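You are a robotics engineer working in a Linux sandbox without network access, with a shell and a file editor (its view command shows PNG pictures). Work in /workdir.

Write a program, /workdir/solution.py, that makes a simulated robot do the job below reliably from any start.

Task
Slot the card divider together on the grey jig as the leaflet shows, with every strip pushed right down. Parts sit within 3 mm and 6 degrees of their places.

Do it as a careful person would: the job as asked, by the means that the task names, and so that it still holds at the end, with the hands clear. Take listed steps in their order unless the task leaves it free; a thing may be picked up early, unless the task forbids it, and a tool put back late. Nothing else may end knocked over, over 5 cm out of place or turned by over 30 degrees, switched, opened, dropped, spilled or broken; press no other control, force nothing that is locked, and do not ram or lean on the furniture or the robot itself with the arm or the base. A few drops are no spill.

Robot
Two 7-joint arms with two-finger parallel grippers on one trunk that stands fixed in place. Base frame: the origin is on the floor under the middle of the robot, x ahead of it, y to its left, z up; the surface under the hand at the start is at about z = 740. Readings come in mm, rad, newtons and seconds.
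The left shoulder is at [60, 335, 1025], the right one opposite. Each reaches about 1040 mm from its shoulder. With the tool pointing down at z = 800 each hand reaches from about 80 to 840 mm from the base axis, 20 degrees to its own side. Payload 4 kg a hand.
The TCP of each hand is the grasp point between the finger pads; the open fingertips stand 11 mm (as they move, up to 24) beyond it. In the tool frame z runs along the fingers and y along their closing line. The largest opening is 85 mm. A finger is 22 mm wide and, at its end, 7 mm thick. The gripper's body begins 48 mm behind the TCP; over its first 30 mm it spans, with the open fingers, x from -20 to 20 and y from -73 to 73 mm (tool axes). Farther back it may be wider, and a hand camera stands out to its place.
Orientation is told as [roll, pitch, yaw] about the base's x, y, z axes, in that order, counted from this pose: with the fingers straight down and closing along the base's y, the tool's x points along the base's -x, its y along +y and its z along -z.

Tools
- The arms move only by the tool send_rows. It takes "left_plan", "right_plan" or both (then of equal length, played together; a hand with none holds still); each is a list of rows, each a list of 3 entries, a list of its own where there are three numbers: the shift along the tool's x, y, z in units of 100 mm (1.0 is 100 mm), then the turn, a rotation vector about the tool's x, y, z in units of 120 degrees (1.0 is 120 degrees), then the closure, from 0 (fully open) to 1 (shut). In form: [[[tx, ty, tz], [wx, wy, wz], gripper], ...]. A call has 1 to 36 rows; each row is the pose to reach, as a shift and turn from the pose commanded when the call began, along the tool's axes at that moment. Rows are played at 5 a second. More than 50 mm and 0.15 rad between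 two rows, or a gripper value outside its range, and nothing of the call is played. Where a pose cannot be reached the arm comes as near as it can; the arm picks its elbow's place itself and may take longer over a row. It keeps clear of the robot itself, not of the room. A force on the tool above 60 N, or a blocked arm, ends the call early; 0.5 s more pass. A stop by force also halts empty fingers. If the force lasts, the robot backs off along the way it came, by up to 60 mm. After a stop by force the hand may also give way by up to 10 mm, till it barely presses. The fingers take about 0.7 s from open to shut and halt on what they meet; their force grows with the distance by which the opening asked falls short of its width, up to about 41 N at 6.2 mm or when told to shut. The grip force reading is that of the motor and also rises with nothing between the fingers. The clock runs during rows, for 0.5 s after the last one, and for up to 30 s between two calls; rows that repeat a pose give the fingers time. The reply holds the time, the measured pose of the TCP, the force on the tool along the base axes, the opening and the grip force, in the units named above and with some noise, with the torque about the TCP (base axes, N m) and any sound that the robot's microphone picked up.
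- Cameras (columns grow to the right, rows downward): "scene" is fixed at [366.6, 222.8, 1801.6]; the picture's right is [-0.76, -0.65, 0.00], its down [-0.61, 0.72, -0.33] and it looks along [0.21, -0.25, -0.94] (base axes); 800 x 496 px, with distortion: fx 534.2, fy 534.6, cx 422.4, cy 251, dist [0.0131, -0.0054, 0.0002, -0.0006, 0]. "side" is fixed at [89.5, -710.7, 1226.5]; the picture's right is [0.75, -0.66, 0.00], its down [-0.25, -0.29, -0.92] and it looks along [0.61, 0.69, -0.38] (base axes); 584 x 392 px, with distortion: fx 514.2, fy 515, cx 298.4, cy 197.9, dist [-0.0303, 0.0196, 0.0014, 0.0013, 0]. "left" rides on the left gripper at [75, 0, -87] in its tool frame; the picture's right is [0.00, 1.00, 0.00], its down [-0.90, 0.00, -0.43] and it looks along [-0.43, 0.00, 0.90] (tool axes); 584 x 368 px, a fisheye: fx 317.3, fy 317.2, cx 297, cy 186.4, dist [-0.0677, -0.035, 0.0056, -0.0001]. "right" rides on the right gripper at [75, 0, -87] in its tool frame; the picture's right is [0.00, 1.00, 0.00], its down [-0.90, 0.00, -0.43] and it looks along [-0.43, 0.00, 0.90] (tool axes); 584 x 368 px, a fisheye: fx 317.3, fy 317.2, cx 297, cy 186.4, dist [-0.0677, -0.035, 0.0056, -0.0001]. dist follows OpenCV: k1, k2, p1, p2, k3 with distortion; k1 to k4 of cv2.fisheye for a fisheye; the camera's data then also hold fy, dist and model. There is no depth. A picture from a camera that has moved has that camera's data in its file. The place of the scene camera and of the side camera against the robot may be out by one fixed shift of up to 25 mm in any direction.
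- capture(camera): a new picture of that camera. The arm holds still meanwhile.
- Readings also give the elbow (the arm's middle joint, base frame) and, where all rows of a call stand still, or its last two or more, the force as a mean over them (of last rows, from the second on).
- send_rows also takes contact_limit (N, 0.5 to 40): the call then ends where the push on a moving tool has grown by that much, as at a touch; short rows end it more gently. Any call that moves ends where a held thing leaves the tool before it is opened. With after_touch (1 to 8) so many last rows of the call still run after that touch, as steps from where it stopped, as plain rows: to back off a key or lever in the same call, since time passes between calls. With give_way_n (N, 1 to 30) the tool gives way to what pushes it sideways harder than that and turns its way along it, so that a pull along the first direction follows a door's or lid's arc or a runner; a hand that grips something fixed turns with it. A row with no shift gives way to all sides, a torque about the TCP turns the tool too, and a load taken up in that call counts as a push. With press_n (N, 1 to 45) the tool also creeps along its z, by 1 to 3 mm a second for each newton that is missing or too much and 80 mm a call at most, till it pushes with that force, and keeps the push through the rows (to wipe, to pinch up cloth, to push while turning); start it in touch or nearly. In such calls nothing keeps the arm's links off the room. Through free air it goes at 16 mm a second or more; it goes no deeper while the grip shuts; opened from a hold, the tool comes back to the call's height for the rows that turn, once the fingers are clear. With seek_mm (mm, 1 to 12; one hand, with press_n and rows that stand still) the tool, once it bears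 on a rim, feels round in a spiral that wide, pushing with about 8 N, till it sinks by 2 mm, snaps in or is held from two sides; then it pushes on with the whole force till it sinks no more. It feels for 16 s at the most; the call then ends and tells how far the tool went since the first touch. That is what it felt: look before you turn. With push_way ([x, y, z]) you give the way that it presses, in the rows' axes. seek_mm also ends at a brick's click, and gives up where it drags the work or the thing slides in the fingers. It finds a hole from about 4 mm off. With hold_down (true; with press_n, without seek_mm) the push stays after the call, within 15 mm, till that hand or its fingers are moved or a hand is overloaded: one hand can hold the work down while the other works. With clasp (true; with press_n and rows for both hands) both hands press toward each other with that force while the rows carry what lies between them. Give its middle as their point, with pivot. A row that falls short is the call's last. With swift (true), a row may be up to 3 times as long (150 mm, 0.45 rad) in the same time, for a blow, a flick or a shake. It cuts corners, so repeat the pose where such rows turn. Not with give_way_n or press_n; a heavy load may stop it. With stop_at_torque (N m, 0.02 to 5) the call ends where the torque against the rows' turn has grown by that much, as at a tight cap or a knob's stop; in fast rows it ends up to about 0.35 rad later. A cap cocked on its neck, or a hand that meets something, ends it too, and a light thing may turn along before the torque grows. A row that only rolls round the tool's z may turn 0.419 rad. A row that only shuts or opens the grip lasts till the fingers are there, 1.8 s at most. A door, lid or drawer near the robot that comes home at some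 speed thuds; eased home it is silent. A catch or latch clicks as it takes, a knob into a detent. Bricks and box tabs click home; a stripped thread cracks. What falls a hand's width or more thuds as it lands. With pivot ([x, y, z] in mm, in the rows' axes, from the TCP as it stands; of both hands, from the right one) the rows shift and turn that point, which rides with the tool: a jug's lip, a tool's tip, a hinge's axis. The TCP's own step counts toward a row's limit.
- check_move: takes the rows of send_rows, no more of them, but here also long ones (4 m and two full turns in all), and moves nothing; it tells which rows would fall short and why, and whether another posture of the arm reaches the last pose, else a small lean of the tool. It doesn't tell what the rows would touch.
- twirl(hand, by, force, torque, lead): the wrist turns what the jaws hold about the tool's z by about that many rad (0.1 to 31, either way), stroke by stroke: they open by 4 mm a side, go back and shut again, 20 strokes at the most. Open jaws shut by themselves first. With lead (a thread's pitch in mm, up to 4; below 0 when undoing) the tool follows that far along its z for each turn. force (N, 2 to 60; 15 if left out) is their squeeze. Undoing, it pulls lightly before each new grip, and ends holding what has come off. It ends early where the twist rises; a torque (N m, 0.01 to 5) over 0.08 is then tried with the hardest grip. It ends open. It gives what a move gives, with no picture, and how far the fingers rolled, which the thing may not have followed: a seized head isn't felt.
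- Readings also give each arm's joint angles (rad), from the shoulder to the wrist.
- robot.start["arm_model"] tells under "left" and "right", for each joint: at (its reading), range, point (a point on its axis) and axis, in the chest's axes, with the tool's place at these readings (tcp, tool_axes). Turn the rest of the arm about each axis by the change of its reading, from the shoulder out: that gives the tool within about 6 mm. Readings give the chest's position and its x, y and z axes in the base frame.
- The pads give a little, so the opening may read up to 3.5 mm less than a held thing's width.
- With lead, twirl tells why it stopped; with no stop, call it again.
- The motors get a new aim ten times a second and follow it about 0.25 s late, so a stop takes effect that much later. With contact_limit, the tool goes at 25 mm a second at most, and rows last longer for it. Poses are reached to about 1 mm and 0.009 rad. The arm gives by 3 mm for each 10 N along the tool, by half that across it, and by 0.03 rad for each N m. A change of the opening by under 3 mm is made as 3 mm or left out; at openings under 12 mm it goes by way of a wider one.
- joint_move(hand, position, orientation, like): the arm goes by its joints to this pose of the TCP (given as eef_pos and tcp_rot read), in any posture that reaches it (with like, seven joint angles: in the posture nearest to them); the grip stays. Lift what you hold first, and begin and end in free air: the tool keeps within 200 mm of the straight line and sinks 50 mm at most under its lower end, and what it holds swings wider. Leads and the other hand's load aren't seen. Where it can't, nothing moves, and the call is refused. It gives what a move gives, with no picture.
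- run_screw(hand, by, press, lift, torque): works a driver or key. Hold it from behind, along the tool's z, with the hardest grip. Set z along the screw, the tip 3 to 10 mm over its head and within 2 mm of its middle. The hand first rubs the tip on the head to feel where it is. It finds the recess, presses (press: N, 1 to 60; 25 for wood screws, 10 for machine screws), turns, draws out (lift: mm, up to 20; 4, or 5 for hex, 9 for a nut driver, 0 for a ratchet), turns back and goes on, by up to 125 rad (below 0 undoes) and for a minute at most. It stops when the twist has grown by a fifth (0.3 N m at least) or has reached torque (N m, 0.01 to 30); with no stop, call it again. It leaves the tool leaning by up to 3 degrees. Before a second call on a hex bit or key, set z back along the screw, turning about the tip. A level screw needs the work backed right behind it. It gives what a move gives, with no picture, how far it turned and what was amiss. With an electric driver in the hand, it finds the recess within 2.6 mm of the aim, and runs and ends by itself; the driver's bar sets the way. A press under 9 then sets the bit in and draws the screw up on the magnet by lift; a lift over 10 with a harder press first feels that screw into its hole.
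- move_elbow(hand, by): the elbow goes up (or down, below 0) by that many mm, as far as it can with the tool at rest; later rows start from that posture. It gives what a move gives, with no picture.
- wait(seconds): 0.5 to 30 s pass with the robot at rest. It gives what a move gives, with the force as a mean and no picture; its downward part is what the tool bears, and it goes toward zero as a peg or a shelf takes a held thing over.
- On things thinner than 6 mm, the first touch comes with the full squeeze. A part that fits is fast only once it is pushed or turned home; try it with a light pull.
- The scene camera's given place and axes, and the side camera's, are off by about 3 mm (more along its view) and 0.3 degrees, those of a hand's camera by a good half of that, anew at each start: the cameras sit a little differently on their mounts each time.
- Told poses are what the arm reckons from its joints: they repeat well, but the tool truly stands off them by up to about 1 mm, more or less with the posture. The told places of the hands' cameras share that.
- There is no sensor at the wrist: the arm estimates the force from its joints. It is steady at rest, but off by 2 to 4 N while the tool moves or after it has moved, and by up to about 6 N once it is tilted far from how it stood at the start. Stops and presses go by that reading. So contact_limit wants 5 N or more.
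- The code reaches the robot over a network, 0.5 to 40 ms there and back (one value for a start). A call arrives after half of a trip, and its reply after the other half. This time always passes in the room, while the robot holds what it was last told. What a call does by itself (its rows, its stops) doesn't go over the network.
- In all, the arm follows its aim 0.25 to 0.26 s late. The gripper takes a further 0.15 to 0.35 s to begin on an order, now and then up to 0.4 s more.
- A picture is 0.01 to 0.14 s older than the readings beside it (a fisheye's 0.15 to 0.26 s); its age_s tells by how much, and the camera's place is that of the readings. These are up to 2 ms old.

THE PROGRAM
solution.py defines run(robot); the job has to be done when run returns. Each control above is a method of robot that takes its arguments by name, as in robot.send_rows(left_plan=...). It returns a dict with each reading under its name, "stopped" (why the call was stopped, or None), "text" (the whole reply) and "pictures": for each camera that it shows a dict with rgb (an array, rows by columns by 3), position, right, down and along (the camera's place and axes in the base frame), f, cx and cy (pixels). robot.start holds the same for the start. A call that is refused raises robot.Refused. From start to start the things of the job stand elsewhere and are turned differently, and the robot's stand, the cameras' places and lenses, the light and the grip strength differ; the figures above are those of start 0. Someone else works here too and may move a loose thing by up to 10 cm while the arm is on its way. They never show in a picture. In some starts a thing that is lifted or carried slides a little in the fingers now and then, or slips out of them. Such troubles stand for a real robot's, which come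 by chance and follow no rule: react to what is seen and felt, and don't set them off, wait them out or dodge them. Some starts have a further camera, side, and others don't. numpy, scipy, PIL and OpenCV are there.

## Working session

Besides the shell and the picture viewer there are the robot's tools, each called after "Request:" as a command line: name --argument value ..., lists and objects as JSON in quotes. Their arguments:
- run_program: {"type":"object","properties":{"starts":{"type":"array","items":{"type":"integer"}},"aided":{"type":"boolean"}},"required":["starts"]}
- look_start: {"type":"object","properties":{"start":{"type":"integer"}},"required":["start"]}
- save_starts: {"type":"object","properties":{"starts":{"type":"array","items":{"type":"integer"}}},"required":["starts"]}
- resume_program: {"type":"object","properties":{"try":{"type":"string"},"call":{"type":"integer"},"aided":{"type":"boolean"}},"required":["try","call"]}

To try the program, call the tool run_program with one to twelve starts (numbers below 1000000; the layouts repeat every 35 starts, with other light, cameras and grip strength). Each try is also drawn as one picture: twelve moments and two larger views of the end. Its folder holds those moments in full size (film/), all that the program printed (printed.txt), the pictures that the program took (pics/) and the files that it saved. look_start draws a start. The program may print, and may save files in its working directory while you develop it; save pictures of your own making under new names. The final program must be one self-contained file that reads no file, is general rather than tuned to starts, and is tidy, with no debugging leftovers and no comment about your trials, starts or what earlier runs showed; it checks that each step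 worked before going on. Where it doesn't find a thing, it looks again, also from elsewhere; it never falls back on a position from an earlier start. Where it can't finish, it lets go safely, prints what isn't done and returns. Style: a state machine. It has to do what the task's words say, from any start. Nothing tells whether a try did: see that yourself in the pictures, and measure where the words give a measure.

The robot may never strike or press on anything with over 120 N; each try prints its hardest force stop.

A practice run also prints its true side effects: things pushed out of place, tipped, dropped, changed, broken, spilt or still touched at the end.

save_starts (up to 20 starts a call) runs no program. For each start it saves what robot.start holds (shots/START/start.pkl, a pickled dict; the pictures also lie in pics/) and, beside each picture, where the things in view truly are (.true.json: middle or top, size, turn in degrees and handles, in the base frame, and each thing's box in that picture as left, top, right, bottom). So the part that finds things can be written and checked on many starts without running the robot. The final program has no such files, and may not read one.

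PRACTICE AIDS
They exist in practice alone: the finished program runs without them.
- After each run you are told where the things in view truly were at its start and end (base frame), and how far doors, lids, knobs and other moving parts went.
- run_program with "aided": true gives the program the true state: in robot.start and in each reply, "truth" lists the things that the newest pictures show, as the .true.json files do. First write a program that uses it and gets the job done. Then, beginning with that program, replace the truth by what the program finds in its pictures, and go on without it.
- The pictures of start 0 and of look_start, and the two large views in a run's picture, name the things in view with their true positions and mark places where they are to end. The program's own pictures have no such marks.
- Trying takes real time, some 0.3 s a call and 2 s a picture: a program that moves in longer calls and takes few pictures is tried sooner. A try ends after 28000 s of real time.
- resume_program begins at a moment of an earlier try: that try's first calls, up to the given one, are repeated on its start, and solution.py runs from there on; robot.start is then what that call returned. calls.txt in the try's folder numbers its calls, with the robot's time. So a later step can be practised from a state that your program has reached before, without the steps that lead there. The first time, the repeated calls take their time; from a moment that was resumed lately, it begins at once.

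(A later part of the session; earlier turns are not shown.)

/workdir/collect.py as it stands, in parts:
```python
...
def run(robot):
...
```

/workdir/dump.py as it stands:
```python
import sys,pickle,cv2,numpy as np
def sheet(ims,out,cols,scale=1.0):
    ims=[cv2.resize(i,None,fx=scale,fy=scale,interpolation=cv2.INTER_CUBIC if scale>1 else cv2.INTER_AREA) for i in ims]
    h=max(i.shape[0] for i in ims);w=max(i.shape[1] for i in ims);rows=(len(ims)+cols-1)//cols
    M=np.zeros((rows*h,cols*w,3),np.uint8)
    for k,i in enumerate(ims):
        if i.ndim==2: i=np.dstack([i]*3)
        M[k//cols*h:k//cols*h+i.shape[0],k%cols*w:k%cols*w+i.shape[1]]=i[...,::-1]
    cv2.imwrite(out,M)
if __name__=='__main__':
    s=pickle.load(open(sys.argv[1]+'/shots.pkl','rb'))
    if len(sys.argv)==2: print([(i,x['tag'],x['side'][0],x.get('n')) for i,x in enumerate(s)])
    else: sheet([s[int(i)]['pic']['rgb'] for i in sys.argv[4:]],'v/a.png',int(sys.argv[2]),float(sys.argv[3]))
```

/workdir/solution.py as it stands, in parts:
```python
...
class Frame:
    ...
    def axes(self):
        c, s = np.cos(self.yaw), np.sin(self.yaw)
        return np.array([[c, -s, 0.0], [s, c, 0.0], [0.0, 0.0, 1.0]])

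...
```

```bash
cd /workdir; mkdir -p old; cp -r src old/src_v1; cp collect.py old/; cat > src/a_base.py <<'E'
"""Slots the card divider together on its jig, in the order that the leaflet shows.

Lengths are in mm and angles in rad. The jig and the stands have their own frames: y along the
long strips, x across them and away from the robot, z up from the table. A strip's frame lies
at its middle: x across its faces, y along it, z toward the edge that belongs on top.
"""
from dataclasses import dataclass
from itertools import product

import cv2
import numpy as np
from scipy import ndimage, optimize
from scipy.spatial.transform import Rotation

# ---------------------------------------------------------------- the parts

TABLE_Z = 740.0
PITCH = 38.0
HEIGHT, THICKNESS, SLOT_WIDTH, CHAMFER = 70.0, 3.0, 4.0, (4.0, 6.0)
FLUTE = 7.0
JIG_HALF, JIG_FLOOR = (107.5, 145.0), 20.0
FORK_END, FORK_MOUTH, FORK_WIDTH, FORK_TOP = 107.0, 6.0, 22.0, 43.0
WALL_IN, WALL_OUT, WALL_HALF, WALL_TOP = 128.5, 138.5, 91.0, 46.0
STAND_FLOOR, HOLDER_HALF, HOLDER_MOUTH, HOLDER_TOP = 6.0, (8.5, 11.0), 5.0, 30.0
GREEN, GREY, RED, WOOD, CARD = range(5)


@dataclass(frozen=True)
class Kind:
    """A kind of strip, with its stand and the way in which it is handled.

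    places: its offsets on the jig, in the leaflet's order.
    grip_offset: how far from its middle it is held, toward the hand's camera.
    threshold: the height above the table that it has to clear on the jig.
    """
    name: str
    length: float
    slots: tuple
    slots_up: bool
    places: tuple
    stand_half: tuple
    holder_y: float
    side: str
    pick_yaw: float
    place_yaw: float
    grip_offset: float
    threshold: float

    @property
    def rows(self):
        return PITCH * (np.arange(len(self.places)) - (len(self.places) - 1) / 2)


LONG = Kind("long", 254.0, (-95, -57, -19, 19, 57, 95), True, (76, 38, 0, -38, -76),
            (100.0, 135.0), 75.0, "left", np.pi / 2, np.pi / 2, 0.0, WALL_TOP)
SHORT = Kind("short", 208.0, (-76, -38, 0, 38, 76), False, (95, -95, 57, 19, -19, -57),
             (117.5, 112.5), 57.0, "right", -np.pi / 2, np.pi, 19.0, JIG_FLOOR + HEIGHT)
KINDS = (LONG, SHORT)

# ---------------------------------------------------------------- the robot

SHOULDER = {"left": np.array([60.0, 335.0, 1025.0]), "right": np.array([60.0, -335.0, 1025.0])}
OUTWARD = {"left": 1, "right": -1}
WRIST_BACK = 309.0
REACH = (270.0, 720.0)
FULL_OPENING = 85.0
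CAMERA_IN_TOOL = np.array([75.0, 0.0, -87.0])
CAMERA_LEAN = 0.445
DOWNWARD = np.diag([-1.0, 1.0, -1.0])
X, Y, Z = np.eye(3)


class Trouble(Exception):
    """A step cannot be completed."""


# ---------------------------------------------------------------- geometry

def turn(axis, angle):
    return Rotation.from_rotvec(np.multiply.outer(angle, axis)).as_matrix()


def unit(vector):
    return vector / np.linalg.norm(vector, axis=-1, keepdims=True)


def wrap(angle, period=2 * np.pi):
    return (angle + period / 2) % period - period / 2


def lattice(*ranges):
    """All combinations of the given values, one to a row."""
    return np.stack(np.meshgrid(*ranges, indexing="ij"), -1).reshape(-1, len(ranges)).astype(float)


def tool_axes(yaw, lean=0.0):
    """Fingers down and turned by yaw, then leaning toward the camera's side by lean."""
    return turn(Z, yaw) @ DOWNWARD @ turn(Y, lean)


def wrist_distance(side, position, axes):
    return np.linalg.norm(position - WRIST_BACK * axes[:, 2] - SHOULDER[side])


def reachable(side, position, axes):
    return REACH[0] <= wrist_distance(side, position, axes) <= REACH[1]


@dataclass
class Frame:
    """Where a thing is and how it is turned."""
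    origin: np.ndarray
    axes: np.ndarray

    @staticmethod
    def level(x, y, z, yaw):
        return Frame(np.array([x, y, z], float), turn(Z, yaw))

    @property
    def yaw(self):
        return np.arctan2(-self.axes[0, 1], self.axes[1, 1])

    def to_base(self, points):
        return np.asarray(points, float) @ self.axes.T + self.origin

    def to_local(self, points):
        return (np.asarray(points, float) - self.origin) @ self.axes

    def child(self, origin, axes=np.eye(3)):
        return Frame(self.to_base(origin), self.axes @ axes)

    def shifted(self, shift):
        return Frame(self.origin + shift, self.axes)


# ---------------------------------------------------------------- shapes

def block(frame, xs, ys, zs, material):
    """A box between the given bounds of a frame: its own frame, half sizes and material."""
    bounds = np.array([xs, ys, zs], float)
    return frame.child(bounds.mean(1)), np.ptp(bounds, axis=1) / 2, material


def jig_blocks(jig):
    blocks = [block(jig, (-JIG_HALF[0], JIG_HALF[0]), (-JIG_HALF[1], JIG_HALF[1]), (0, JIG_FLOOR), GREY)]
    for end in (-1, 1):
        blocks.append(block(jig, (-WALL_HALF, WALL_HALF), (end * WALL_IN, end * WALL_OUT), (JIG_FLOOR, WALL_TOP), RED))
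        blocks += [block(jig, (row + side * FORK_MOUTH / 2, row + side * FORK_WIDTH / 2),
                         (end * FORK_END, end * WALL_IN), (JIG_FLOOR, FORK_TOP), RED)
                   for row, side in product(LONG.rows, (-1, 1))]
    return blocks


def stand_blocks(kind, stand):
    half_x, half_y = kind.stand_half
    return [block(stand, (-half_x, half_x), (-half_y, half_y), (0, STAND_FLOOR), WOOD)] + [
        block(stand, (row + side * HOLDER_MOUTH / 2, row + side * HOLDER_HALF[0]),
              (y - HOLDER_HALF[1], y + HOLDER_HALF[1]), (STAND_FLOOR, HOLDER_TOP), WOOD)
        for row, side, y in product(kind.rows, (-1, 1), (-kind.holder_y, kind.holder_y))]


def teeth(kind):
    """The stretches between the slots, along the strip."""
    cuts = [slot + side * SLOT_WIDTH / 2 for slot in kind.slots for side in (-1, 1)]
    return np.reshape([-kind.length / 2, *cuts, kind.length / 2], (-1, 2))


def strip_blocks(kind, strip):
    faces, slotted = (-THICKNESS / 2, THICKNESS / 2), HEIGHT / 2 * (1 if kind.slots_up else -1)
    return [block(strip, faces, (-kind.length / 2, kind.length / 2), (0, -slotted), CARD)] + [
        block(strip, faces, tooth, (0, slotted), CARD) for tooth in teeth(kind)]


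def strip_in_stand(kind, stand, index):
    return stand.child([kind.rows[index], 0, STAND_FLOOR + HEIGHT / 2])


def strip_in_jig(kind, jig, index):
    if kind is LONG:
        return jig.child([kind.places[index], 0, JIG_FLOOR + HEIGHT / 2])
    return jig.child([0, kind.places[index], JIG_FLOOR + HEIGHT / 2], turn(Z, -np.pi / 2))


def clearance(points, blocks):
    """The distance from each point to the nearest block, or to the table; below 0 inside."""
    distance = points[..., 2] - TABLE_Z
    for frame, half, _ in blocks:
        excess = np.abs(frame.to_local(points)) - half
        distance = np.minimum(distance, np.linalg.norm(np.maximum(excess, 0), axis=-1) + np.minimum(excess.max(-1), 0))
    return distance


def tip_depth(opening):
    """How far the fingertips stand beyond the TCP; they swing forward as they shut."""
    return np.sqrt(57.5 ** 2 - (opening / 2 - 5.5) ** 2) - 33.0


def gripper_balls(opening):
    """The fingers and their links as balls in the tool frame: rows of x, y, z and radius."""
    pad, tip = opening / 2, tip_depth(opening)
    elbow, knuckle = (pad + 25.7, tip - 51), (55.5 + opening / 13, -64 - opening / 4)
    links = [((pad + 3.7, tip - 3.7), (pad + 3.7, tip - 34), 7.3, 3.7), ((pad + 7, tip - 20), elbow, 7.0, 6.0),
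             (elbow, knuckle, 7.0, 7.0), ((pad + 7.7, tip - 44.5), (13.2, -77.5), 13.0, 6.5)]
    return np.array([(x, side * y, z, radius) for start, end, half, radius in links
                     for y, z in np.linspace(start, end, 7) for x in (-half, 0, half) for side in (-1, 1)])
E
cat > src/b_sight.py <<'E'


# ---------------------------------------------------------------- seeing

class View:
    """A picture of a hand's camera, with the camera's place."""

    def __init__(self, picture, hand):
        self.position = np.array(picture["position"], float) + hand.at_axes @ hand.camera_shift
        self.axes = Rotation.from_matrix(np.array([picture[k] for k in ("right", "down", "along")]).T).as_matrix()
        self.focal = np.array([picture["f"], picture["fy"]])
        self.centre = np.array([picture["cx"], picture["cy"]])
        self.lens = np.r_[np.array(picture["dist"])[::-1], 1.0]
        self.rgb = cv2.GaussianBlur(picture["rgb"].astype(np.float32), (0, 0), 0.6) + 6
        self.shape = self.rgb.shape[:2]
        red, green, blue = np.moveaxis(np.log(self.rgb), -1, 0)
        self.light = np.log(self.rgb.mean(-1))
        self.redness, self.warmth = red - green, red - blue
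        self.free = self.free_of_gripper(Frame(hand.at, hand.at_axes), hand.width)

    def project(self, points):
        seen = (points - self.position) @ self.axes
        radius = np.hypot(seen[..., 0], seen[..., 1]) + 1e-9
        angle = np.minimum(np.arctan2(radius, seen[..., 2]), 1.3)
        return seen[..., :2] * (angle * np.polyval(self.lens, angle ** 2) / radius)[..., None] * self.focal + self.centre

    def pixel_offsets(self):
        return (np.moveaxis(np.indices(self.shape)[::-1], 0, -1) - self.centre) / self.focal + 1e-9

    def rays(self):
        offsets, angles = self.pixel_offsets(), np.linspace(0, 1.3, 200)
        angle = np.interp(np.linalg.norm(offsets, axis=-1), angles * np.polyval(self.lens, angles ** 2), angles)[..., None]
        return np.concatenate([unit(offsets) * np.sin(angle), np.cos(angle)], -1) @ self.axes.T

    def free_of_gripper(self, tool, opening):
        """1 where the picture shows the room, 0 on the gripper and beyond the lens's circle."""
        free = (np.linalg.norm(self.pixel_offsets(), axis=-1) < 0.9).astype(np.float32)
        free[-14:] = 0
        balls = gripper_balls(opening)
        centres = tool.to_base(balls[:, :3])
        sizes = self.focal[0] * (balls[:, 3] + 4.5) / np.linalg.norm(centres - self.position, axis=1)
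        for pixel, size in zip(self.project(centres), sizes):
            cv2.circle(free, (int(pixel[0]), int(pixel[1])), int(size), 0, -1)
        return free

    def sample(self, image, points, outside=0.0):
        pixels = self.project(points)
        return ndimage.map_coordinates(image, [pixels[..., 1], pixels[..., 0]], order=1, cval=outside)

    def render(self, blocks):
        """What the picture would show of the blocks and the table: distance, material and face of each pixel."""
        rays = self.rays()
        distance = (TABLE_Z - self.position[2]) / np.minimum(rays[..., 2], -1e-3)
        material, face = np.full(self.shape, GREEN), np.zeros(self.shape, int)
        for frame, half, stuff in blocks:
            outline = self.project(frame.to_base(lattice(*[np.linspace(-h, h, 2 + int(h / 15)) for h in half])))
            low, high = np.maximum(outline.min(0) - 2, 0).astype(int), np.maximum(outline.max(0) + 3, 0).astype(int)
            window = np.s_[low[1]:high[1], low[0]:high[0]]
            local, start = rays[window] @ frame.axes + 1e-12, frame.to_local(self.position)
            entries, exits = ((side * np.sign(local) * half - start) / local for side in (-1, 1))
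            entry = entries.max(-1)
            hit = (entry < exits.min(-1)) & (entry > 0) & (entry < distance[window])
            distance[window][hit], material[window][hit] = entry[hit], stuff
            face[window][hit] = entries.argmax(-1)[hit] + 1
        return distance, material, face

    def visible(self, points, distance, slack=3.0):
        """Whether nothing of a rendering, nor the gripper, hides the points."""
        return ((self.sample(distance, points) + slack > np.linalg.norm(points - self.position, axis=-1))
                & (self.sample(self.free, points) > 0.99))
E
cat > dev.py <<'E'
"""Offline helpers (development only)."""
import glob,pickle,sys
for f in sorted(glob.glob('/workdir/src/[a-y]*.py')): exec(compile(open(f).read(),f,'exec'))
from dump import sheet
np.set_printoptions(precision=2,suppress=True,linewidth=200)
class FakeHand:
    def __init__(s,x,shift=(0,0,0)):
        s.at,s.at_axes=x['at'],x['axes'];s.camera_shift=np.array(shift,float);s.width=x.get('width',3 if x['tag'] in('grip','hover') else 85)
def view(x,shift=(0,0,0)): return View(x['pic'],FakeHand(x,shift))
def tframe(t,z=None):
    return Frame.level(*t['centre'][:2],t['centre'][2] if z is None else z,np.radians(t['yaw']+90))
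def tblocks(truth):
    b=[]
    for t in truth:
        n=t['name']
        if n=='divider jig': b+=jig_blocks(tframe(t,740))
        elif 'stand' in n: b+=stand_blocks(LONG if 'long' in n else SHORT,tframe(t,740))
        elif 'strip' in n and t['tilt']<3: b+=strip_blocks(LONG if 'long' in n else SHORT,tframe(t))
    return b
def load(run): return pickle.load(open(f'/workdir/runs/{run}/shots.pkl','rb'))
E
mv src/d_motion.py old/d_motion.py
cat > t3.py <<'E'
from dev import *
import time
ims=[]
for run in('010_start2','010_start5','010_start9','010_start13','009_start3'):
    s=load(run)
    for i in (0,1):
        x=s[i];v=view(x);t=time.time();d,m,f=v.render(tblocks(x['truth']));dt=time.time()-t
        near=(d<480)&(v.free>0)
        out=[]
        for k in range(5):
            mk=ndimage.binary_erosion((m==k)&near,iterations=2)
            out.append('%5.2f %5.2f %4.1f(%.2f)'%(np.median(v.redness[mk]),np.median(v.warmth[mk]),np.median(v.light[mk]),np.std(v.warmth[mk])))
        print(run[4:],i,' | '.join(out),round(dt,2))
for x in(s[0],s[3],s[5],s[20]):
    v=view(x);d,m,f=v.render(tblocks(x['truth']));im=x['pic']['rgb'].copy();k=m*4+f
    im[(k!=np.roll(k,1,0))|(k!=np.roll(k,1,1))]=(0,255,255);e=v.free>0;im[e!=ndimage.binary_erosion(e)]=(255,0,255);ims.append(im)
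sheet(ims,'v/a.png',2)
E
python3 t3.py
```

```text
start2 0 -0.11 -0.00  5.1(0.03) | -0.01  0.02  5.4(0.05) |  0.72  0.86  4.8(0.16) |  0.14  0.44  5.1(0.06) |  0.22  0.55  4.5(0.10) 0.13
start2 1 -0.13 -0.07  5.0(0.06) | -0.02 -0.03  5.2(0.05) |  0.59  0.68  4.8(0.19) |  0.17  0.46  4.6(0.07) |  0.19  0.47  4.4(0.10) 0.1
start5 0 -0.15 -0.03  4.9(0.02) | -0.03 -0.02  5.0(0.02) |  0.80  0.96  4.5(0.13) |  0.13  0.44  4.7(0.08) |  0.20  0.55  4.1(0.06) 0.09
start5 1 -0.14 -0.00  4.8(0.05) | -0.01  0.02  5.2(0.02) |  0.68  0.81  4.8(0.19) |  0.18  0.52  4.4(0.07) |  0.22  0.58  4.0(0.09) 0.09
start9 0 -0.14 -0.02  4.9(0.03) | -0.01  0.00  5.2(0.06) |  0.76  0.89  4.8(0.18) |  0.17  0.46  4.6(0.09) |  0.22  0.53  4.2(0.16) 0.1
start9 1 -0.10  0.01  4.9(0.09) |  0.01  0.03  5.4(0.03) |  0.71  0.82  5.0(0.19) |  0.21  0.55  4.4(0.09) |  0.24  0.56  4.4(0.17) 0.07
start13 0 -0.15 -0.01  4.9(0.06) | -0.02  0.04  4.7(0.06) |  0.83  1.01  4.7(0.14) |  0.16  0.48  4.8(0.05) |  0.20  0.56  4.3(0.05) 0.07
start13 1 -0.10  0.02  5.1(0.03) |  0.01  0.03  5.2(0.04) |  0.82  0.97  4.7(0.18) |  0.20  0.55  4.5(0.07) |  0.23  0.58  4.5(0.05) 0.07
start3 0 -0.15 -0.03  4.9(0.02) | -0.02 -0.01  5.1(0.02) |  0.73  0.86  4.6(0.15) |  0.13  0.44  4.9(0.05) |  0.21  0.54  4.2(0.06) 0.07
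start3 1 -0.12 -0.02  5.0(0.02) |  0.00  0.01  5.3(0.04) |  0.78  0.93  4.5(0.17) |  0.18  0.47  4.8(0.07) |  0.23  0.55  4.4(0.04) 0.08
```

View /workdir/v/a.png

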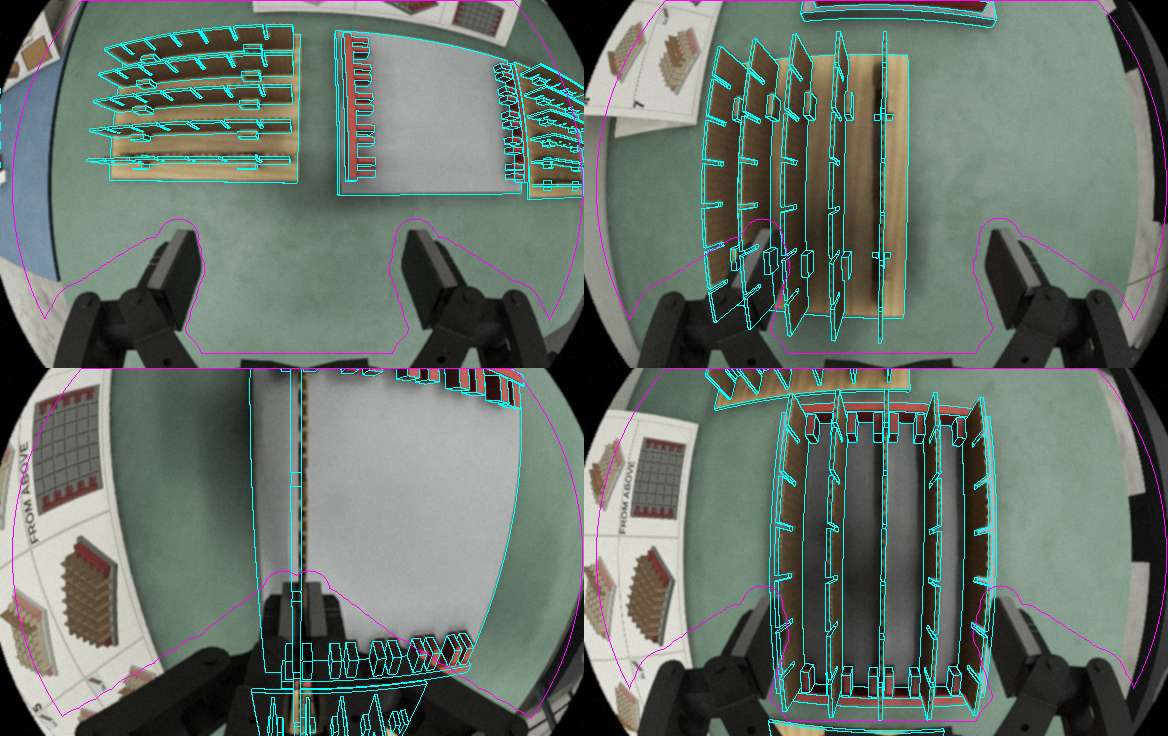

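```bash
cd /workdir; python3 - <<'E'
s=open('src/b_sight.py').read()
s=s.replace('''        red, green, blue = np.moveaxis(np.log(self.rgb), -1, 0)
        self.light = np.log(self.rgb.mean(-1))
        self.redness, self.warmth = red - green, red - blue
''','''        red, green, blue = np.moveaxis(self.rgb, -1, 0)
        self.light = np.log(self.rgb.mean(-1))
        self.red = np.clip((np.log(red / green) - 0.3) / 0.25, 0, 1)
        self.tan = np.clip((np.log(red / blue) - 0.08) / 0.32, 0, 1) * (1 - self.red)
        self.lit_red = np.maximum(red - 1.25 * green, 0)
        self.lit_red /= np.percentile(self.lit_red[self.red > 0.9], 80) if (self.red > 0.9).any() else 255
        self.rays = self.pixel_rays()
''').replace("def rays(self)","def pixel_rays(self)").replace("rays = self.rays()","rays = self.rays")
s+='''

def outline_pattern(view, blocks, others, materials, blur, tops_only=False):
    """Points on both sides of a thing's outline in a view, weighted above 0 inside and below 0 outside."""
    own = view.render(blocks)[0]
    distance, material, face = view.render(blocks + others)
    alike = np.isin(material, materials)
    mask = alike & (own == distance) & ((face == 3) | (not tops_only))
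    valid = view.free * ((own == distance) | ~alike)
    if not (mask * valid).any():
        return np.zeros((0, 3)), np.zeros(0)
    around = cv2.GaussianBlur(mask * valid, (0, 0), blur) / (cv2.GaussianBlur(valid, (0, 0), blur) + 1e-6)
    weights = (mask - around) * valid
    nearest = ndimage.distance_transform_edt(~mask, return_distances=False, return_indices=True)
    chosen = np.flatnonzero(np.abs(weights) > 0.06)
    chosen = np.random.default_rng(0).permutation(chosen)[:int(400 + 2500 / blur)]
    points = view.position + view.rays.reshape(-1, 3)[chosen] * distance[tuple(nearest)].reshape(-1, 1)[chosen]
    weights = weights.ravel()[chosen]
    inside, outside = np.maximum(weights, 0), np.maximum(-weights, 0)
    return points, inside / max(inside.sum(), 1e-6) - outside / max(outside.sum(), 1e-6)


def best_fit(view, image, pattern, frame, spans, steps, rounds):
    """Shifts the frame along its x, y and z and turns it to where the pattern matches the image best."""
    points, weights = pattern[0] - frame.origin, pattern[1]
    best, spans = np.zeros(4), np.array(spans, float)
    for _ in range(rounds):
        tries = best + lattice(*[np.linspace(-span, span, 1 + 2 * int(np.ceil(span / step - 1e-6)))
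                                 for span, step in zip(spans, steps)])
        scores = np.concatenate([
            view.sample(image, points @ turn(Z, -part[:, 3]) + (frame.origin + part[:, :3] @ turn(Z, -frame.yaw))[:, None])
            @ weights for part in np.array_split(tries, 1 + len(tries) // 500)])
        best = tries[scores.argmax()]
        steps = np.array(steps) / 2
        spans = np.where(spans > 0, steps * np.where(spans > 0, 1, 0), 0)
    return Frame(frame.origin + turn(Z, frame.yaw) @ best[:3], turn(Z, best[3]) @ frame.axes), scores.max()


def locate(view, shape, others, frame, materials, search):
    """Fits a thing that is at most `search` from the given frame; returns its frame and how well it matches."""
    image = view.red if materials == (RED,) else view.tan
    stages = [(9.0, (search, search, 0, 0.45), (14, 14, 1, 0.15))] if search > 20 else []
    stages += [(4.0, (12, 12, 0, 0.12), (4, 4, 1, 0.04)), (1.5, (3, 3, 4, 0.016), (1.5, 1.5, 4, 0.008)),
               (1.2, (0.5, 0.5, 2, 0.003), (0.5, 0.5, 2, 0.003))]
    for blur, spans, steps in stages:
        tops_only = materials == (RED,) and blur < 2
        pattern = outline_pattern(view, shape(frame), others, materials, blur, tops_only)
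        frame, score = best_fit(view, view.lit_red if tops_only else image, pattern, frame, spans, steps, 4)
    return frame, score
'''
open('src/b_sight.py','w').write(s)
E
cat > t4.py <<'E'
from dev import *
import time
for run in sys.argv[1:]:
    s=load(run);print(run)
    for i,x in enumerate(s):
        if x['tag'] not in('survey','jig','back'): continue
        t=[t for t in x['truth'] if t['name']=='divider jig']
        if not t: continue
        T=tframe(t[0],740);v=view(x);t0=time.time()
        others=tblocks([u for u in x['truth'] if u['name']!='divider jig'])
        if x['tag']=='survey': f,sc=locate(v,jig_blocks,[],Frame.level(680,0,740,0),(RED,),200)
        else: f,sc=locate(v,jig_blocks,others,T.shifted(np.array([5,-4,0])),(RED,),10)
        print(i,x['tag'],x['side'][0],x.get('n'),'yaw',round(np.degrees(np.arctan2(-x['axes'][1,0],-x['axes'][0,0]))),'err',f.origin-T.origin,'%.2f'%np.degrees(f.yaw-T.yaw),'sc %.2f t %.1f'%(sc,time.time()-t0))
E
python3 t4.py 010_start9 010_start13
```

```text
010_start9
0 survey l None yaw -180 err [ 0.85  2.88 -4.  ] 0.06 sc 0.26 t 1.9
1 survey r None yaw -180 err [ 1.67  0.12 -0.25] 0.21 sc 0.26 t 1.3
2 jig l 0 yaw -180 err [ 0.94  1.5  -2.  ] 0.00 sc 0.24 t 0.8
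6 jig l 1 yaw 90 err [ 2.37 -0.38 -2.5 ] -0.09 sc 0.24 t 0.7
15 jig l 3 yaw 90 err [ 1.88 -0.88 -2.  ] -0.01 sc 0.20 t 0.6
22 jig l 5 yaw 90 err [ 4.44 -0.49 -2.  ] 0.13 sc 0.20 t 0.6
23 jig r 0 yaw -180 err [8.37 0.5  0.  ] 0.14 sc 0.15 t 0.7
27 jig r 1 yaw 180 err [ 8.94 -0.18 -0.75] 0.24 sc 0.15 t 0.7
34 jig r 3 yaw 180 err [10.5  0.   0. ] 0.19 sc 0.18 t 1.1
41 jig r 5 yaw 180 err [10.69  0.02  0.  ] 0.46 sc 0.17 t 0.7
45 jig r 6 yaw -180 err [ 9.81  0.39 -1.  ] 0.41 sc 0.17 t 0.7
46 back r None yaw -180 err [ 9.94 -0.5   0.  ] 0.25 sc 0.17 t 1.0
010_start13
0 survey l None yaw -180 err [ 0.58  1.42 -4.  ] 0.17 sc 0.24 t 1.4
1 survey r None yaw 180 err [-37.79   2.42  -0.5 ] 0.06 sc 0.21 t 1.4
2 jig l 0 yaw -180 err [-0.38  1.69 -0.5 ] 0.06 sc 0.23 t 0.8
6 jig l 1 yaw 90 err [ 1.5  -0.31 -1.5 ] -0.06 sc 0.21 t 0.7
13 jig l 3 yaw 90 err [ 2.38 -0.12 -0.5 ] 0.23 sc 0.22 t 1.0
20 jig l 5 yaw 90 err [ 5.  -0.5  0. ] 0.00 sc 0.18 t 0.9
21 jig r 0 yaw -180 err [ 5.19  2.   -2.  ] 0.06 sc 0.22 t 0.8
25 jig r 1 yaw 180 err [ 6.25  2.   -2.  ] -0.23 sc 0.15 t 0.9
32 jig r 3 yaw 180 err [ 7.87  1.63 -2.  ] 0.06 sc 0.19 t 0.9
39 jig r 5 yaw 180 err [ 8.75  1.87 -3.  ] -0.06 sc 0.18 t 0.9
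43 jig r 6 yaw 180 err [ 7.88  2.12 -2.  ] -0.29 sc 0.18 t 1.1
44 back l None yaw 180 err [-3.54  9.21  3.  ] -2.06 sc 0.22 t 0.4
45 back r None yaw 180 err [10.48  4.97 -1.5 ] -4.01 sc 0.12 t 0.4
46 back r None yaw -180 err [ 9.63  1.56 -2.75] 0.16 sc 0.17 t 0.7
```

```bash
cd /workdir; cat > t5.py <<'E'
from dev import *
s=load('010_start9');ims=[]
for i in(22,23):
    x=s[i];print([(t['centre']) for t in x['truth'] if 'jig' in t['name']])
    v=view(x);d,m,f=v.render(tblocks(x['truth']));im=x['pic']['rgb'].copy();k=m*4+f
    im[(k!=np.roll(k,1,0))|(k!=np.roll(k,1,1))]=(0,255,255);ims+=[im,(np.clip(v.lit_red,0,1)*255).astype(np.uint8)]
sheet(ims,'v/a.png',2)
E
python3 t5.py
```

```text
[[549.0, -83.0, 763.0]]
[[549.0, -83.0, 763.0]]
```

View /workdir/v/a.png

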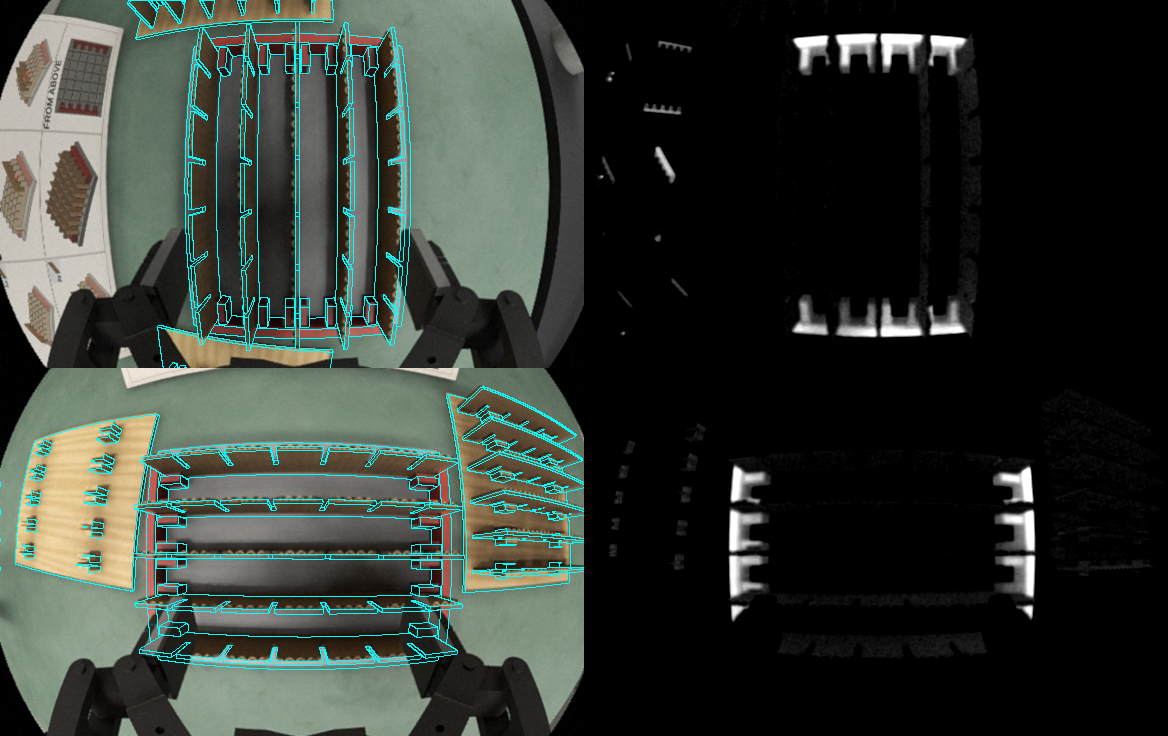

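```bash
cd /workdir; python3 - <<'E'
s=open('src/b_sight.py').read()
s=s.replace('''    valid = view.free * ((own == distance) | ~alike)
''','''    foreign = (own > distance) | (tops_only & (material == CARD))
    valid = view.free * ~ndimage.binary_dilation(foreign & (alike | (material == CARD)), iterations=2)
''')
s=s.replace('''    stages = [(9.0, (search, search, 0, 0.45), (14, 14, 1, 0.15))] if search > 20 else []
    stages += [(4.0, (12, 12, 0, 0.12), (4, 4, 1, 0.04)), (1.5, (3, 3, 4, 0.016), (1.5, 1.5, 4, 0.008)),
''','''    stages = [(9.0, (search, search, 0, 0.45), (14, 14, 1, 0.15)), (5.0, (45, 15, 0, 0.1), (5, 5, 1, 0.05))] if search > 20 else []
    stages += [(3.0, (9, 9, 0, 0.06), (3, 3, 1, 0.03)), (1.5, (3, 3, 4, 0.016), (1.5, 1.5, 4, 0.008)),
''')
open('src/b_sight.py','w').write(s)
s=open('t4.py').read()
s=s.replace("""        others=tblocks([u for u in x['truth'] if u['name']!='divider jig'])
""","""        on=[u for u in x['truth'] if 'divider strip' in u['name'] and u['foot_top_z'][0]>755]
        nl=sum('long' in u['name'] for u in on);ns=len(on)-nl
        others=tblocks([u for u in x['truth'] if u['name']!='divider jig' and u not in on])
        shape=lambda f:jig_blocks(f)+[b for k,n in((LONG,nl),(SHORT,ns)) for j in range(n) for b in strip_blocks(k,strip_in_jig(k,f,j))]
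""").replace("locate(v,jig_blocks,others,T.shifted(np.array([5,-4,0])),(RED,),10)","locate(v,shape,others,T.shifted(np.array([35,-24,0])),(RED,),50)")
open('t4.py','w').write(s)
E
python3 t4.py 010_start9 010_start13
```

```text
010_start9
0 survey l None yaw -180 err [ 0.92  3.06 -4.  ] 0.06 sc 0.26 t 2.0
1 survey r None yaw -180 err [1.54 0.5  0.  ] -0.00 sc 0.23 t 1.4
2 jig l 0 yaw -180 err [ 0.44  1.75 -1.5 ] -0.00 sc 0.23 t 1.5
6 jig l 1 yaw 90 err [ 1.84 -0.72 -3.  ] -0.03 sc 0.22 t 1.1
15 jig l 3 yaw 90 err [20.06  5.39 -6.  ] 9.28 sc 0.08 t 1.7
22 jig l 5 yaw 90 err [ 1.81 -0.37 -2.  ] 0.09 sc 0.24 t 1.3
23 jig r 0 yaw -180 err [40.39  0.34  0.  ] 0.14 sc 0.21 t 1.6
27 jig r 1 yaw 180 err [ 2.27 -0.18  0.  ] 0.21 sc 0.25 t 1.5
34 jig r 3 yaw 180 err [ 2.13 -0.25  0.  ] 0.14 sc 0.25 t 1.8
41 jig r 5 yaw 180 err [ 2.5  -0.25  0.  ] 0.21 sc 0.26 t 1.5
45 jig r 6 yaw -180 err [1.88 0.38 0.  ] -0.00 sc 0.26 t 1.8
46 back r None yaw -180 err [ 1.61 -0.07  0.  ] 0.36 sc 0.26 t 1.5
010_start13
0 survey l None yaw -180 err [ 0.65  1.35 -4.  ] 0.11 sc 0.24 t 2.0
1 survey r None yaw 180 err [0.58 2.42 0.  ] -0.00 sc 0.25 t 1.4
2 jig l 0 yaw -180 err [-0.19  1.25  0.  ] 0.19 sc 0.24 t 1.5
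6 jig l 1 yaw 90 err [ 1.31 -0.19 -1.  ] -0.00 sc 0.19 t 1.2
13 jig l 3 yaw 90 err [ 1.81 -0.06 -0.5 ] 0.14 sc 0.22 t 1.6
20 jig l 5 yaw 90 err [ 1.12 -0.75  0.  ] -0.00 sc 0.26 t 1.2
21 jig r 0 yaw -180 err [19.77  4.64  0.5 ] 9.22 sc 0.06 t 1.6
25 jig r 1 yaw 180 err [ 1.    1.81 -2.5 ] 0.06 sc 0.27 t 1.4
32 jig r 3 yaw 180 err [ 1.56  1.5  -2.  ] 0.23 sc 0.26 t 1.6
39 jig r 5 yaw 180 err [ 1.69  1.75 -3.  ] -0.06 sc 0.26 t 1.5
43 jig r 6 yaw 180 err [ 1.69  2.06 -2.5 ] -0.06 sc 0.26 t 1.6
44 back l None yaw 180 err [ 3.83 -0.74 -3.  ] 1.60 sc 0.25 t 0.9
45 back r None yaw 180 err [11.29  0.89  5.  ] -3.90 sc 0.21 t 0.9
46 back r None yaw -180 err [ 1.75  1.38 -2.5 ] 0.40 sc 0.27 t 1.5
```

```bash
cd /workdir; python3 - <<'E'
s=open('src/b_sight.py').read()
a=s.index("def outline_pattern")
s=s[:a]+'''def outline_pattern(view, blocks, others, blur, red_tops):
    """Points about a thing's outlines, weighted so that its tint (or its red tops) adds up to 1 over them."""
    own, material, face = view.render(blocks)
    distance, seen, _ = view.render(blocks + others)
    foreign = seen != GREEN if not blocks else (distance < own) | (red_tops & (material == CARD))
    valid = view.free * ~ndimage.binary_dilation(foreign, iterations=2)
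    expected = ((material == RED) & (face == 3) if red_tops else TINTS[material]).astype(np.float32)
    around = cv2.GaussianBlur(expected * valid, (0, 0), blur) / (cv2.GaussianBlur(valid, (0, 0), blur) + 1e-6)
    weights = ((expected - around) * valid).ravel()
    chosen = np.random.default_rng(0).permutation(np.flatnonzero(np.abs(weights) > 0.03))[:int(400 + 3000 / blur)]
    if len(chosen) < 50:
        return np.zeros((0, 3)), np.zeros(0)
    nearest = ndimage.distance_transform_edt(expected <= around, return_distances=False, return_indices=True)
    points = view.position + view.rays.reshape(-1, 3)[chosen] * own[tuple(nearest)].reshape(-1, 1)[chosen]
    weights = weights[chosen] - weights[chosen].mean()
    return points, weights / (weights @ expected.ravel()[chosen])


def best_fit(view, image, pattern, frame, spans, steps):
    """Shifts the frame along its x, y and z and turns it to where the pattern matches the image best."""
    points, weights = pattern[0] - frame.origin, pattern[1]
    best, spans, steps = np.zeros(4), np.array(spans, float), np.array(steps, float)
    for _ in range(4):
        tries = best + lattice(*[step * np.arange(-count, count + 1) for step, count in zip(steps, np.round(spans / steps))])
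        scores = np.concatenate([
            view.sample(image, points @ turn(Z, -part[:, 3]) + (frame.origin + part[:, :3] @ turn(Z, -frame.yaw))[:, None])
            @ weights for part in np.array_split(tries, 1 + len(tries) // 500)])
        best, steps = tries[scores.argmax()], steps / 2
        spans = steps * (spans > 0)
    return Frame(frame.origin + turn(Z, frame.yaw) @ best[:3], turn(Z, best[3]) @ frame.axes), scores.max()


def locate(view, shape, others, frame, search=0.0, red_tops=False):
    """Fits a thing that is about at the frame, or up to `search` away; returns its frame and how well it matches."""
    stages = [(9.0, (search, search, 0, 0.45), (14, 14, 1, 0.11)), (6.0, (40, 20, 0, 0.1), (5, 5, 1, 0.05))] if search else []
    stages += [(3.0, (9, 9, 0, 0.06), (3, 3, 1, 0.03)), (2.0, (3, 3, 4, 0.016), (1.5, 1.5, 4, 0.008))]
    for blur, spans, steps in stages:
        frame, score = best_fit(view, view.tint, outline_pattern(view, shape(frame), others, blur, False), frame, spans, steps)
    frame, _ = best_fit(view, view.lit_red if red_tops else view.tint, outline_pattern(view, shape(frame), others, 1.3, red_tops),
                        frame, (1, 1, 2, 0.006), (0.5, 0.5, 2, 0.003))
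    return frame, score
'''
s=s.replace("foreign = seen != GREEN if not blocks else (distance","foreign = (distance").replace("distance, seen, _ = view.render(blocks + others)","distance = view.render(others)[0]")
s=s.replace('''        self.red = np.clip((np.log(red / green) - 0.3) / 0.25, 0, 1)
        self.tan = np.clip((np.log(red / blue) - 0.08) / 0.32, 0, 1) * (1 - self.red)
''','''        self.red = np.clip((np.log(red / green) - 0.3) / 0.25, 0, 1)
        self.tan = np.clip((np.log(red / blue) - 0.08) / 0.32, 0, 1) * (1 - self.red)
        self.tint = np.interp(np.log(red / green), (-0.2, 0.0, 0.25, 0.65), (-0.2, 0.4, 1.0, 1.6))
''')
s=s.replace("class View:",'TINTS = np.array([0.0, 0.4, 1.6, 0.85, 0.9])\n\n\nclass View:')
open('src/b_sight.py','w').write(s)
s=open('t4.py').read()
s=s.replace("(RED,),200","200,True").replace("(RED,),50","50,True")
open('t4.py','w').write(s)
E
python3 t4.py 010_start9 010_start13
```

```text
010_start9
0 survey l None yaw -180 err [ 1.06  3.56 -2.75] -0.02 sc 0.43 t 2.9
1 survey r None yaw -180 err [ 1.25 -0.25 -0.5 ] 0.34 sc 0.36 t 2.5
2 jig l 0 yaw -180 err [ 0.81  1.62 -2.  ] 0.03 sc 0.43 t 1.3
6 jig l 1 yaw 90 err [ 2.   -0.69 -2.25] -0.02 sc 0.41 t 1.1
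15 jig l 3 yaw 90 err [ 1.93 -0.7  -2.25] -0.04 sc 0.44 t 1.6
22 jig l 5 yaw 90 err [ 1.75 -0.55 -1.25] 0.05 sc 0.43 t 1.5
23 jig r 0 yaw -180 err [2.44 0.55 0.5 ] 0.18 sc 0.44 t 1.5
27 jig r 1 yaw 180 err [ 1.87 -0.5  -0.25] 0.32 sc 0.40 t 2.1
34 jig r 3 yaw 180 err [ 1.82 -0.06  0.  ] 0.17 sc 0.42 t 1.5
41 jig r 5 yaw 180 err [ 2.55 -0.26 -0.25] 0.28 sc 0.39 t 1.3
45 jig r 6 yaw -180 err [ 1.94 -0.   -0.25] 0.23 sc 0.39 t 2.0
46 back r None yaw -180 err [  4.02 -40.04  -6.25] -0.08 sc 0.20 t 1.3
010_start13
0 survey l None yaw -180 err [-0.31  2.88 -2.  ] 0.15 sc 0.52 t 2.6
1 survey r None yaw 180 err [ 0.51  2.32 -1.25] -0.05 sc 0.41 t 1.9
2 jig l 0 yaw -180 err [-0.38  1.31 -0.75] 0.08 sc 0.46 t 1.8
6 jig l 1 yaw 90 err [ 1.19 -0.19 -2.  ] -0.04 sc 0.47 t 1.3
13 jig l 3 yaw 90 err [ 1.21 -0.06 -1.  ] -0.03 sc 0.45 t 2.1
20 jig l 5 yaw 90 err [ 1.39 -0.76 -0.25] 0.15 sc 0.45 t 1.9
21 jig r 0 yaw -180 err [39.14  1.93 -2.25] 0.05 sc 0.27 t 1.3
25 jig r 1 yaw 180 err [ 1.1  1.8 -1.5] 0.13 sc 0.41 t 1.9
32 jig r 3 yaw 180 err [ 1.43  1.44 -2.25] -0.08 sc 0.44 t 1.4
39 jig r 5 yaw 180 err [ 1.19  1.75 -2.  ] 0.06 sc 0.36 t 1.4
43 jig r 6 yaw 180 err [ 1.69  1.62 -2.25] 0.04 sc 0.42 t 2.0
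44 back l None yaw 180 err [-0.16  2.21 -2.  ] -0.14 sc 0.47 t 1.2
45 back r None yaw 180 err [ 1.74 -1.46  0.  ] -0.20 sc 0.39 t 1.2
46 back r None yaw -180 err [ 2.44  1.38 -2.25] 0.12 sc 0.36 t 1.4
```

```bash
cd /workdir; python3 - <<'E'
s=open('src/b_sight.py').read()
a=s.index("def locate")
s=s[:a]+'''def agreement(view, blocks, others):
    """How well the picture shows the outlines of the blocks, as a correlation."""
    points, weights = outline_pattern(view, blocks, others, 3.0, False)
    seen = view.sample(view.tint - cv2.GaussianBlur(view.tint, (0, 0), 3.0), points)
    return weights @ seen / (np.linalg.norm(weights) * np.linalg.norm(seen) + 1e-9)


def locate(view, shape, others, frame, search=0.0, red_tops=False):
    """Fits a thing that is about at the frame, or up to `search` away; returns its frame and its agreement."""
    stages = [(3.0, (9, 9, 0, 0.06), (3, 3, 1, 0.03)), (2.0, (3, 3, 4, 0.016), (1.5, 1.5, 4, 0.008))]
    if search:
        stages[:0] = [(9.0, (search, search, 0, 0.45), (14, 14, 1, 0.11))] + [(5.0, (45, 45, 0, 0.05), (5, 5, 1, 0.05))] * 2
    for blur, spans, steps in stages:
        frame = best_fit(view, view.tint, outline_pattern(view, shape(frame), others, blur, False), frame, spans, steps)
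    frame = best_fit(view, view.lit_red if red_tops else view.tint, outline_pattern(view, shape(frame), others, 1.3, red_tops),
                     frame, (1, 1, 2, 0.006), (0.5, 0.5, 2, 0.003))
    return frame, agreement(view, shape(frame), others)
'''
s=s.replace("turn(Z, best[3]) @ frame.axes), scores.max()","turn(Z, best[3]) @ frame.axes)")
s=s.replace("return points, weights / (weights @ expected.ravel()[chosen])","return points, weights")
s=s.replace('weighted so that its tint (or its red tops) adds up to 1 over them','weighted by how its tint (or its red tops) should stand out there')
open('src/b_sight.py','w').write(s)
E
python3 t4.py 010_start9 010_start13 | awk '{print}' | cut -c1-80
cat > t6.py <<'E'
from dev import *
import time
for run in sys.argv[1:]:
    s=load(run);print(run)
    for i,x in enumerate(s):
        if x['tag'] not in('survey','stand'): continue
        kind=LONG if x['side']=='left' else SHORT
        t=[t for t in x['truth'] if t['name']==kind.name+' strip stand']
        T=tframe(t[0],740);v=view(x);t0=time.time();n=x.get('n',0)
        mine=[u for u in x['truth'] if u['name'].startswith(kind.name) and u['foot_top_z'][0]<750]
        others=tblocks([u for u in x['truth'] if u not in mine])
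        shape=lambda f,n=n:stand_blocks(kind,f)+[b for j in range(n,len(kind.rows)) for b in strip_blocks(kind,strip_in_stand(kind,f,j))]
        if x['tag']=='survey': f,sc=locate(v,shape,[],Frame.level(680,320*OUTWARD[x['side']],740,0),200)
        else: f,sc=locate(v,shape,others,T.shifted(np.array([35,-24,0])),100)
        o='%d %s %s %d err %s %.2f sc %.2f'%(i,x['tag'],x['side'][0],n,f.origin-T.origin,np.degrees(f.yaw-T.yaw),sc)
        if x['tag']=='stand':
            g=strip_in_stand(kind,f,n);g2,sc=locate(v,lambda f:strip_blocks(kind,f),others+shape(f,n+1),g)
            o+=' strip %s %.2f sc %.2f'%(g.to_local(g2.origin),np.degrees(g2.yaw-g.yaw),sc)
        print(o)
E
python3 t6.py 010_start9 010_start5
```

```text
010_start9
0 survey l None yaw -180 err [ 1.06  3.56 -2.75] -0.02 sc 0.64 t 2.8
1 survey r None yaw -180 err [ 1.63 -0.38  0.  ] 0.14 sc 0.58 t 2.5
2 jig l 0 yaw -180 err [ 0.81  1.56 -2.25] 0.02 sc 0.53 t 2.5
6 jig l 1 yaw 90 err [ 1.81 -0.44 -2.25] -0.15 sc 0.59 t 1.7
15 jig l 3 yaw 90 err [ 2.   -0.69 -2.25] 0.03 sc 0.61 t 2.0
22 jig l 5 yaw 90 err [ 1.8  -0.44 -1.75] 0.03 sc 0.54 t 2.3
23 jig r 0 yaw -180 err [2.56 0.36 0.  ] 0.26 sc 0.59 t 1.9
27 jig r 1 yaw 180 err [ 1.87 -0.5  -0.25] 0.32 sc 0.54 t 2.3
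34 jig r 3 yaw 180 err [2.81 0.06 0.  ] 0.09 sc 0.53 t 2.0
41 jig r 5 yaw 180 err [ 2.6  -0.26  0.  ] 0.21 sc 0.55 t 2.0
45 jig r 6 yaw -180 err [ 1.81  0.19 -0.25] 0.16 sc 0.48 t 1.9
46 back r None yaw -180 err [ 1.86 -0.49  0.  ] 0.07 sc 0.54 t 2.4
010_start13
0 survey l None yaw -180 err [-0.12  3.44 -2.  ] 0.24 sc 0.65 t 2.8
1 survey r None yaw 180 err [ 0.63  3.07 -2.5 ] -0.05 sc 0.58 t 2.9
2 jig l 0 yaw -180 err [37.75  1.62 -0.25] -0.08 sc 0.55 t 2.0
6 jig l 1 yaw 90 err [ 1.38 -0.19 -1.25] -0.06 sc 0.57 t 2.0
13 jig l 3 yaw 90 err [ 1.57  0.06 -0.75] -0.09 sc 0.59 t 2.1
20 jig l 5 yaw 90 err [ 1.39 -0.76 -0.25] 0.15 sc 0.55 t 1.7
21 jig r 0 yaw -180 err [39.01  1.73 -2.  ] -0.03 sc 0.52 t 2.2
25 jig r 1 yaw 180 err [ 1.18  1.74 -2.25] 0.09 sc 0.59 t 2.1
32 jig r 3 yaw 180 err [ 1.29  1.32 -2.  ] -0.04 sc 0.54 t 2.2
39 jig r 5 yaw 180 err [ 2.    1.75 -3.  ] 0.01 sc 0.46 t 1.8
43 jig r 6 yaw 180 err [ 1.44  1.81 -2.25] -0.11 sc 0.54 t 2.1
44 back l None yaw 180 err [ 0.81  2.36 -1.  ] 0.26 sc 0.56 t 1.5
45 back r None yaw 180 err [ 1.76 -1.71  0.  ] -0.20 sc 0.44 t 1.7
46 back r None yaw -180 err [ 1.94  1.19 -2.25] 0.02 sc 0.55 t 1.8
010_start9
0 survey l 0 err [ 1.5   2.19 -1.  ] -0.23 sc 0.66
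1 survey r 0 err [ 2.44  1.62 -0.5 ] 0.29 sc 0.72
3 stand l 0 err [ 0.74 -0.05 -3.  ] -0.37 sc 0.66 strip [ 0.56 -0.94 -4.5 ] 0.11 sc 0.74
7 stand l 1 err [ 0.58 -1.67 -2.5 ] -0.19 sc 0.70 strip [ 0.38 -1.5  -3.  ] 0.11 sc 0.78
9 stand l 1 err [ 0.69 -0.35 -2.5 ] -0.13 sc 0.70 strip [ 0.   -0.37 -1.  ] 0.00 sc 0.75
12 stand l 2 err [ 0.85 -1.31 -2.  ] -0.29 sc 0.73 strip [ 0.   -2.81 -2.  ] 0.16 sc 0.76
16 stand l 3 err [ 2.07 -0.92 -1.  ] -0.06 sc 0.74 strip [-0.75 -2.81 -2.  ] -0.06 sc 0.76
19 stand l 4 err [ 2.45 -1.66 -0.5 ] -0.07 sc 0.73 strip [-0.75 -0.62 -8.75] -0.16 sc 0.76
24 stand r 0 err [ 0.63  1.68 -1.5 ] 0.23 sc 0.70 strip [ 0.38  0.81 -2.  ] -0.21 sc 0.77
28 stand r 1 err [-0.62  1.62  0.  ] 0.07 sc 0.72 strip [ 0.75  0.   -2.  ] 0.00 sc 0.75
31 stand r 2 err [-0.25  1.12  0.  ] -0.36 sc 0.72 strip [ 0.38  0.75 -2.  ] 0.21 sc 0.77
35 stand r 3 err [0.62 1.62 0.  ] -0.07 sc 0.75 strip [ 0.    0.75 -2.  ] 0.00 sc 0.75
38 stand r 4 err [0.6  1.22 1.5 ] 0.01 sc 0.76 strip [-0.   -0.56 -3.5 ] 0.00 sc 0.74
42 stand r 5 err [1.75 1.06 1.5 ] 0.00 sc 0.78 strip [-0.37 -0.37 -3.5 ] 0.21 sc 0.78
010_start5
0 survey l 0 err [1.13 0.31 0.  ] -0.16 sc 0.70
1 survey r 0 err [0.25 2.5  0.  ] 0.00 sc 0.75
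3 stand l 0 err [ 0.51 -0.99  0.  ] -0.07 sc 0.67 strip [ 0.19 -0.56 -5.  ] -0.16 sc 0.77
7 stand l 1 err [ 0.75 -0.77  0.  ] 0.07 sc 0.65 strip [ 0.38 -0.25 -6.5 ] 0.01 sc 0.77
10 stand l 2 err [ 0.57 -1.65  0.  ] -0.07 sc 0.67 strip [ 0.38  0.19 -5.5 ] 0.06 sc 0.78
14 stand l 3 err [ 1.9  -0.71  1.  ] -0.06 sc 0.74 strip [-0.31  0.25 -9.  ] 0.01 sc 0.77
17 stand l 4 err [ 2.57 -0.15  1.5 ] -0.07 sc 0.76 strip [-0.37 -0.62 -8.5 ] 0.01 sc 0.77
22 stand r 0 err [-1.19  0.31 -2.5 ] 0.00 sc 0.70 strip [ 0.    0.38 -1.  ] 0.00 sc 0.75
26 stand r 1 err [-1.12 -0.62  0.  ] 0.00 sc 0.71 strip [ 0.38  0.75 -4.  ] 0.21 sc 0.74
29 stand r 2 err [-1.75 -0.38 -1.  ] -0.00 sc 0.75 strip [ 0.    0.62 -3.5 ] 0.00 sc 0.76
31 stand r 2 err [-1.19 -0.06 -1.5 ] 0.00 sc 0.66 strip [-7.9   3.93  1.  ] 0.40 sc 0.09
```

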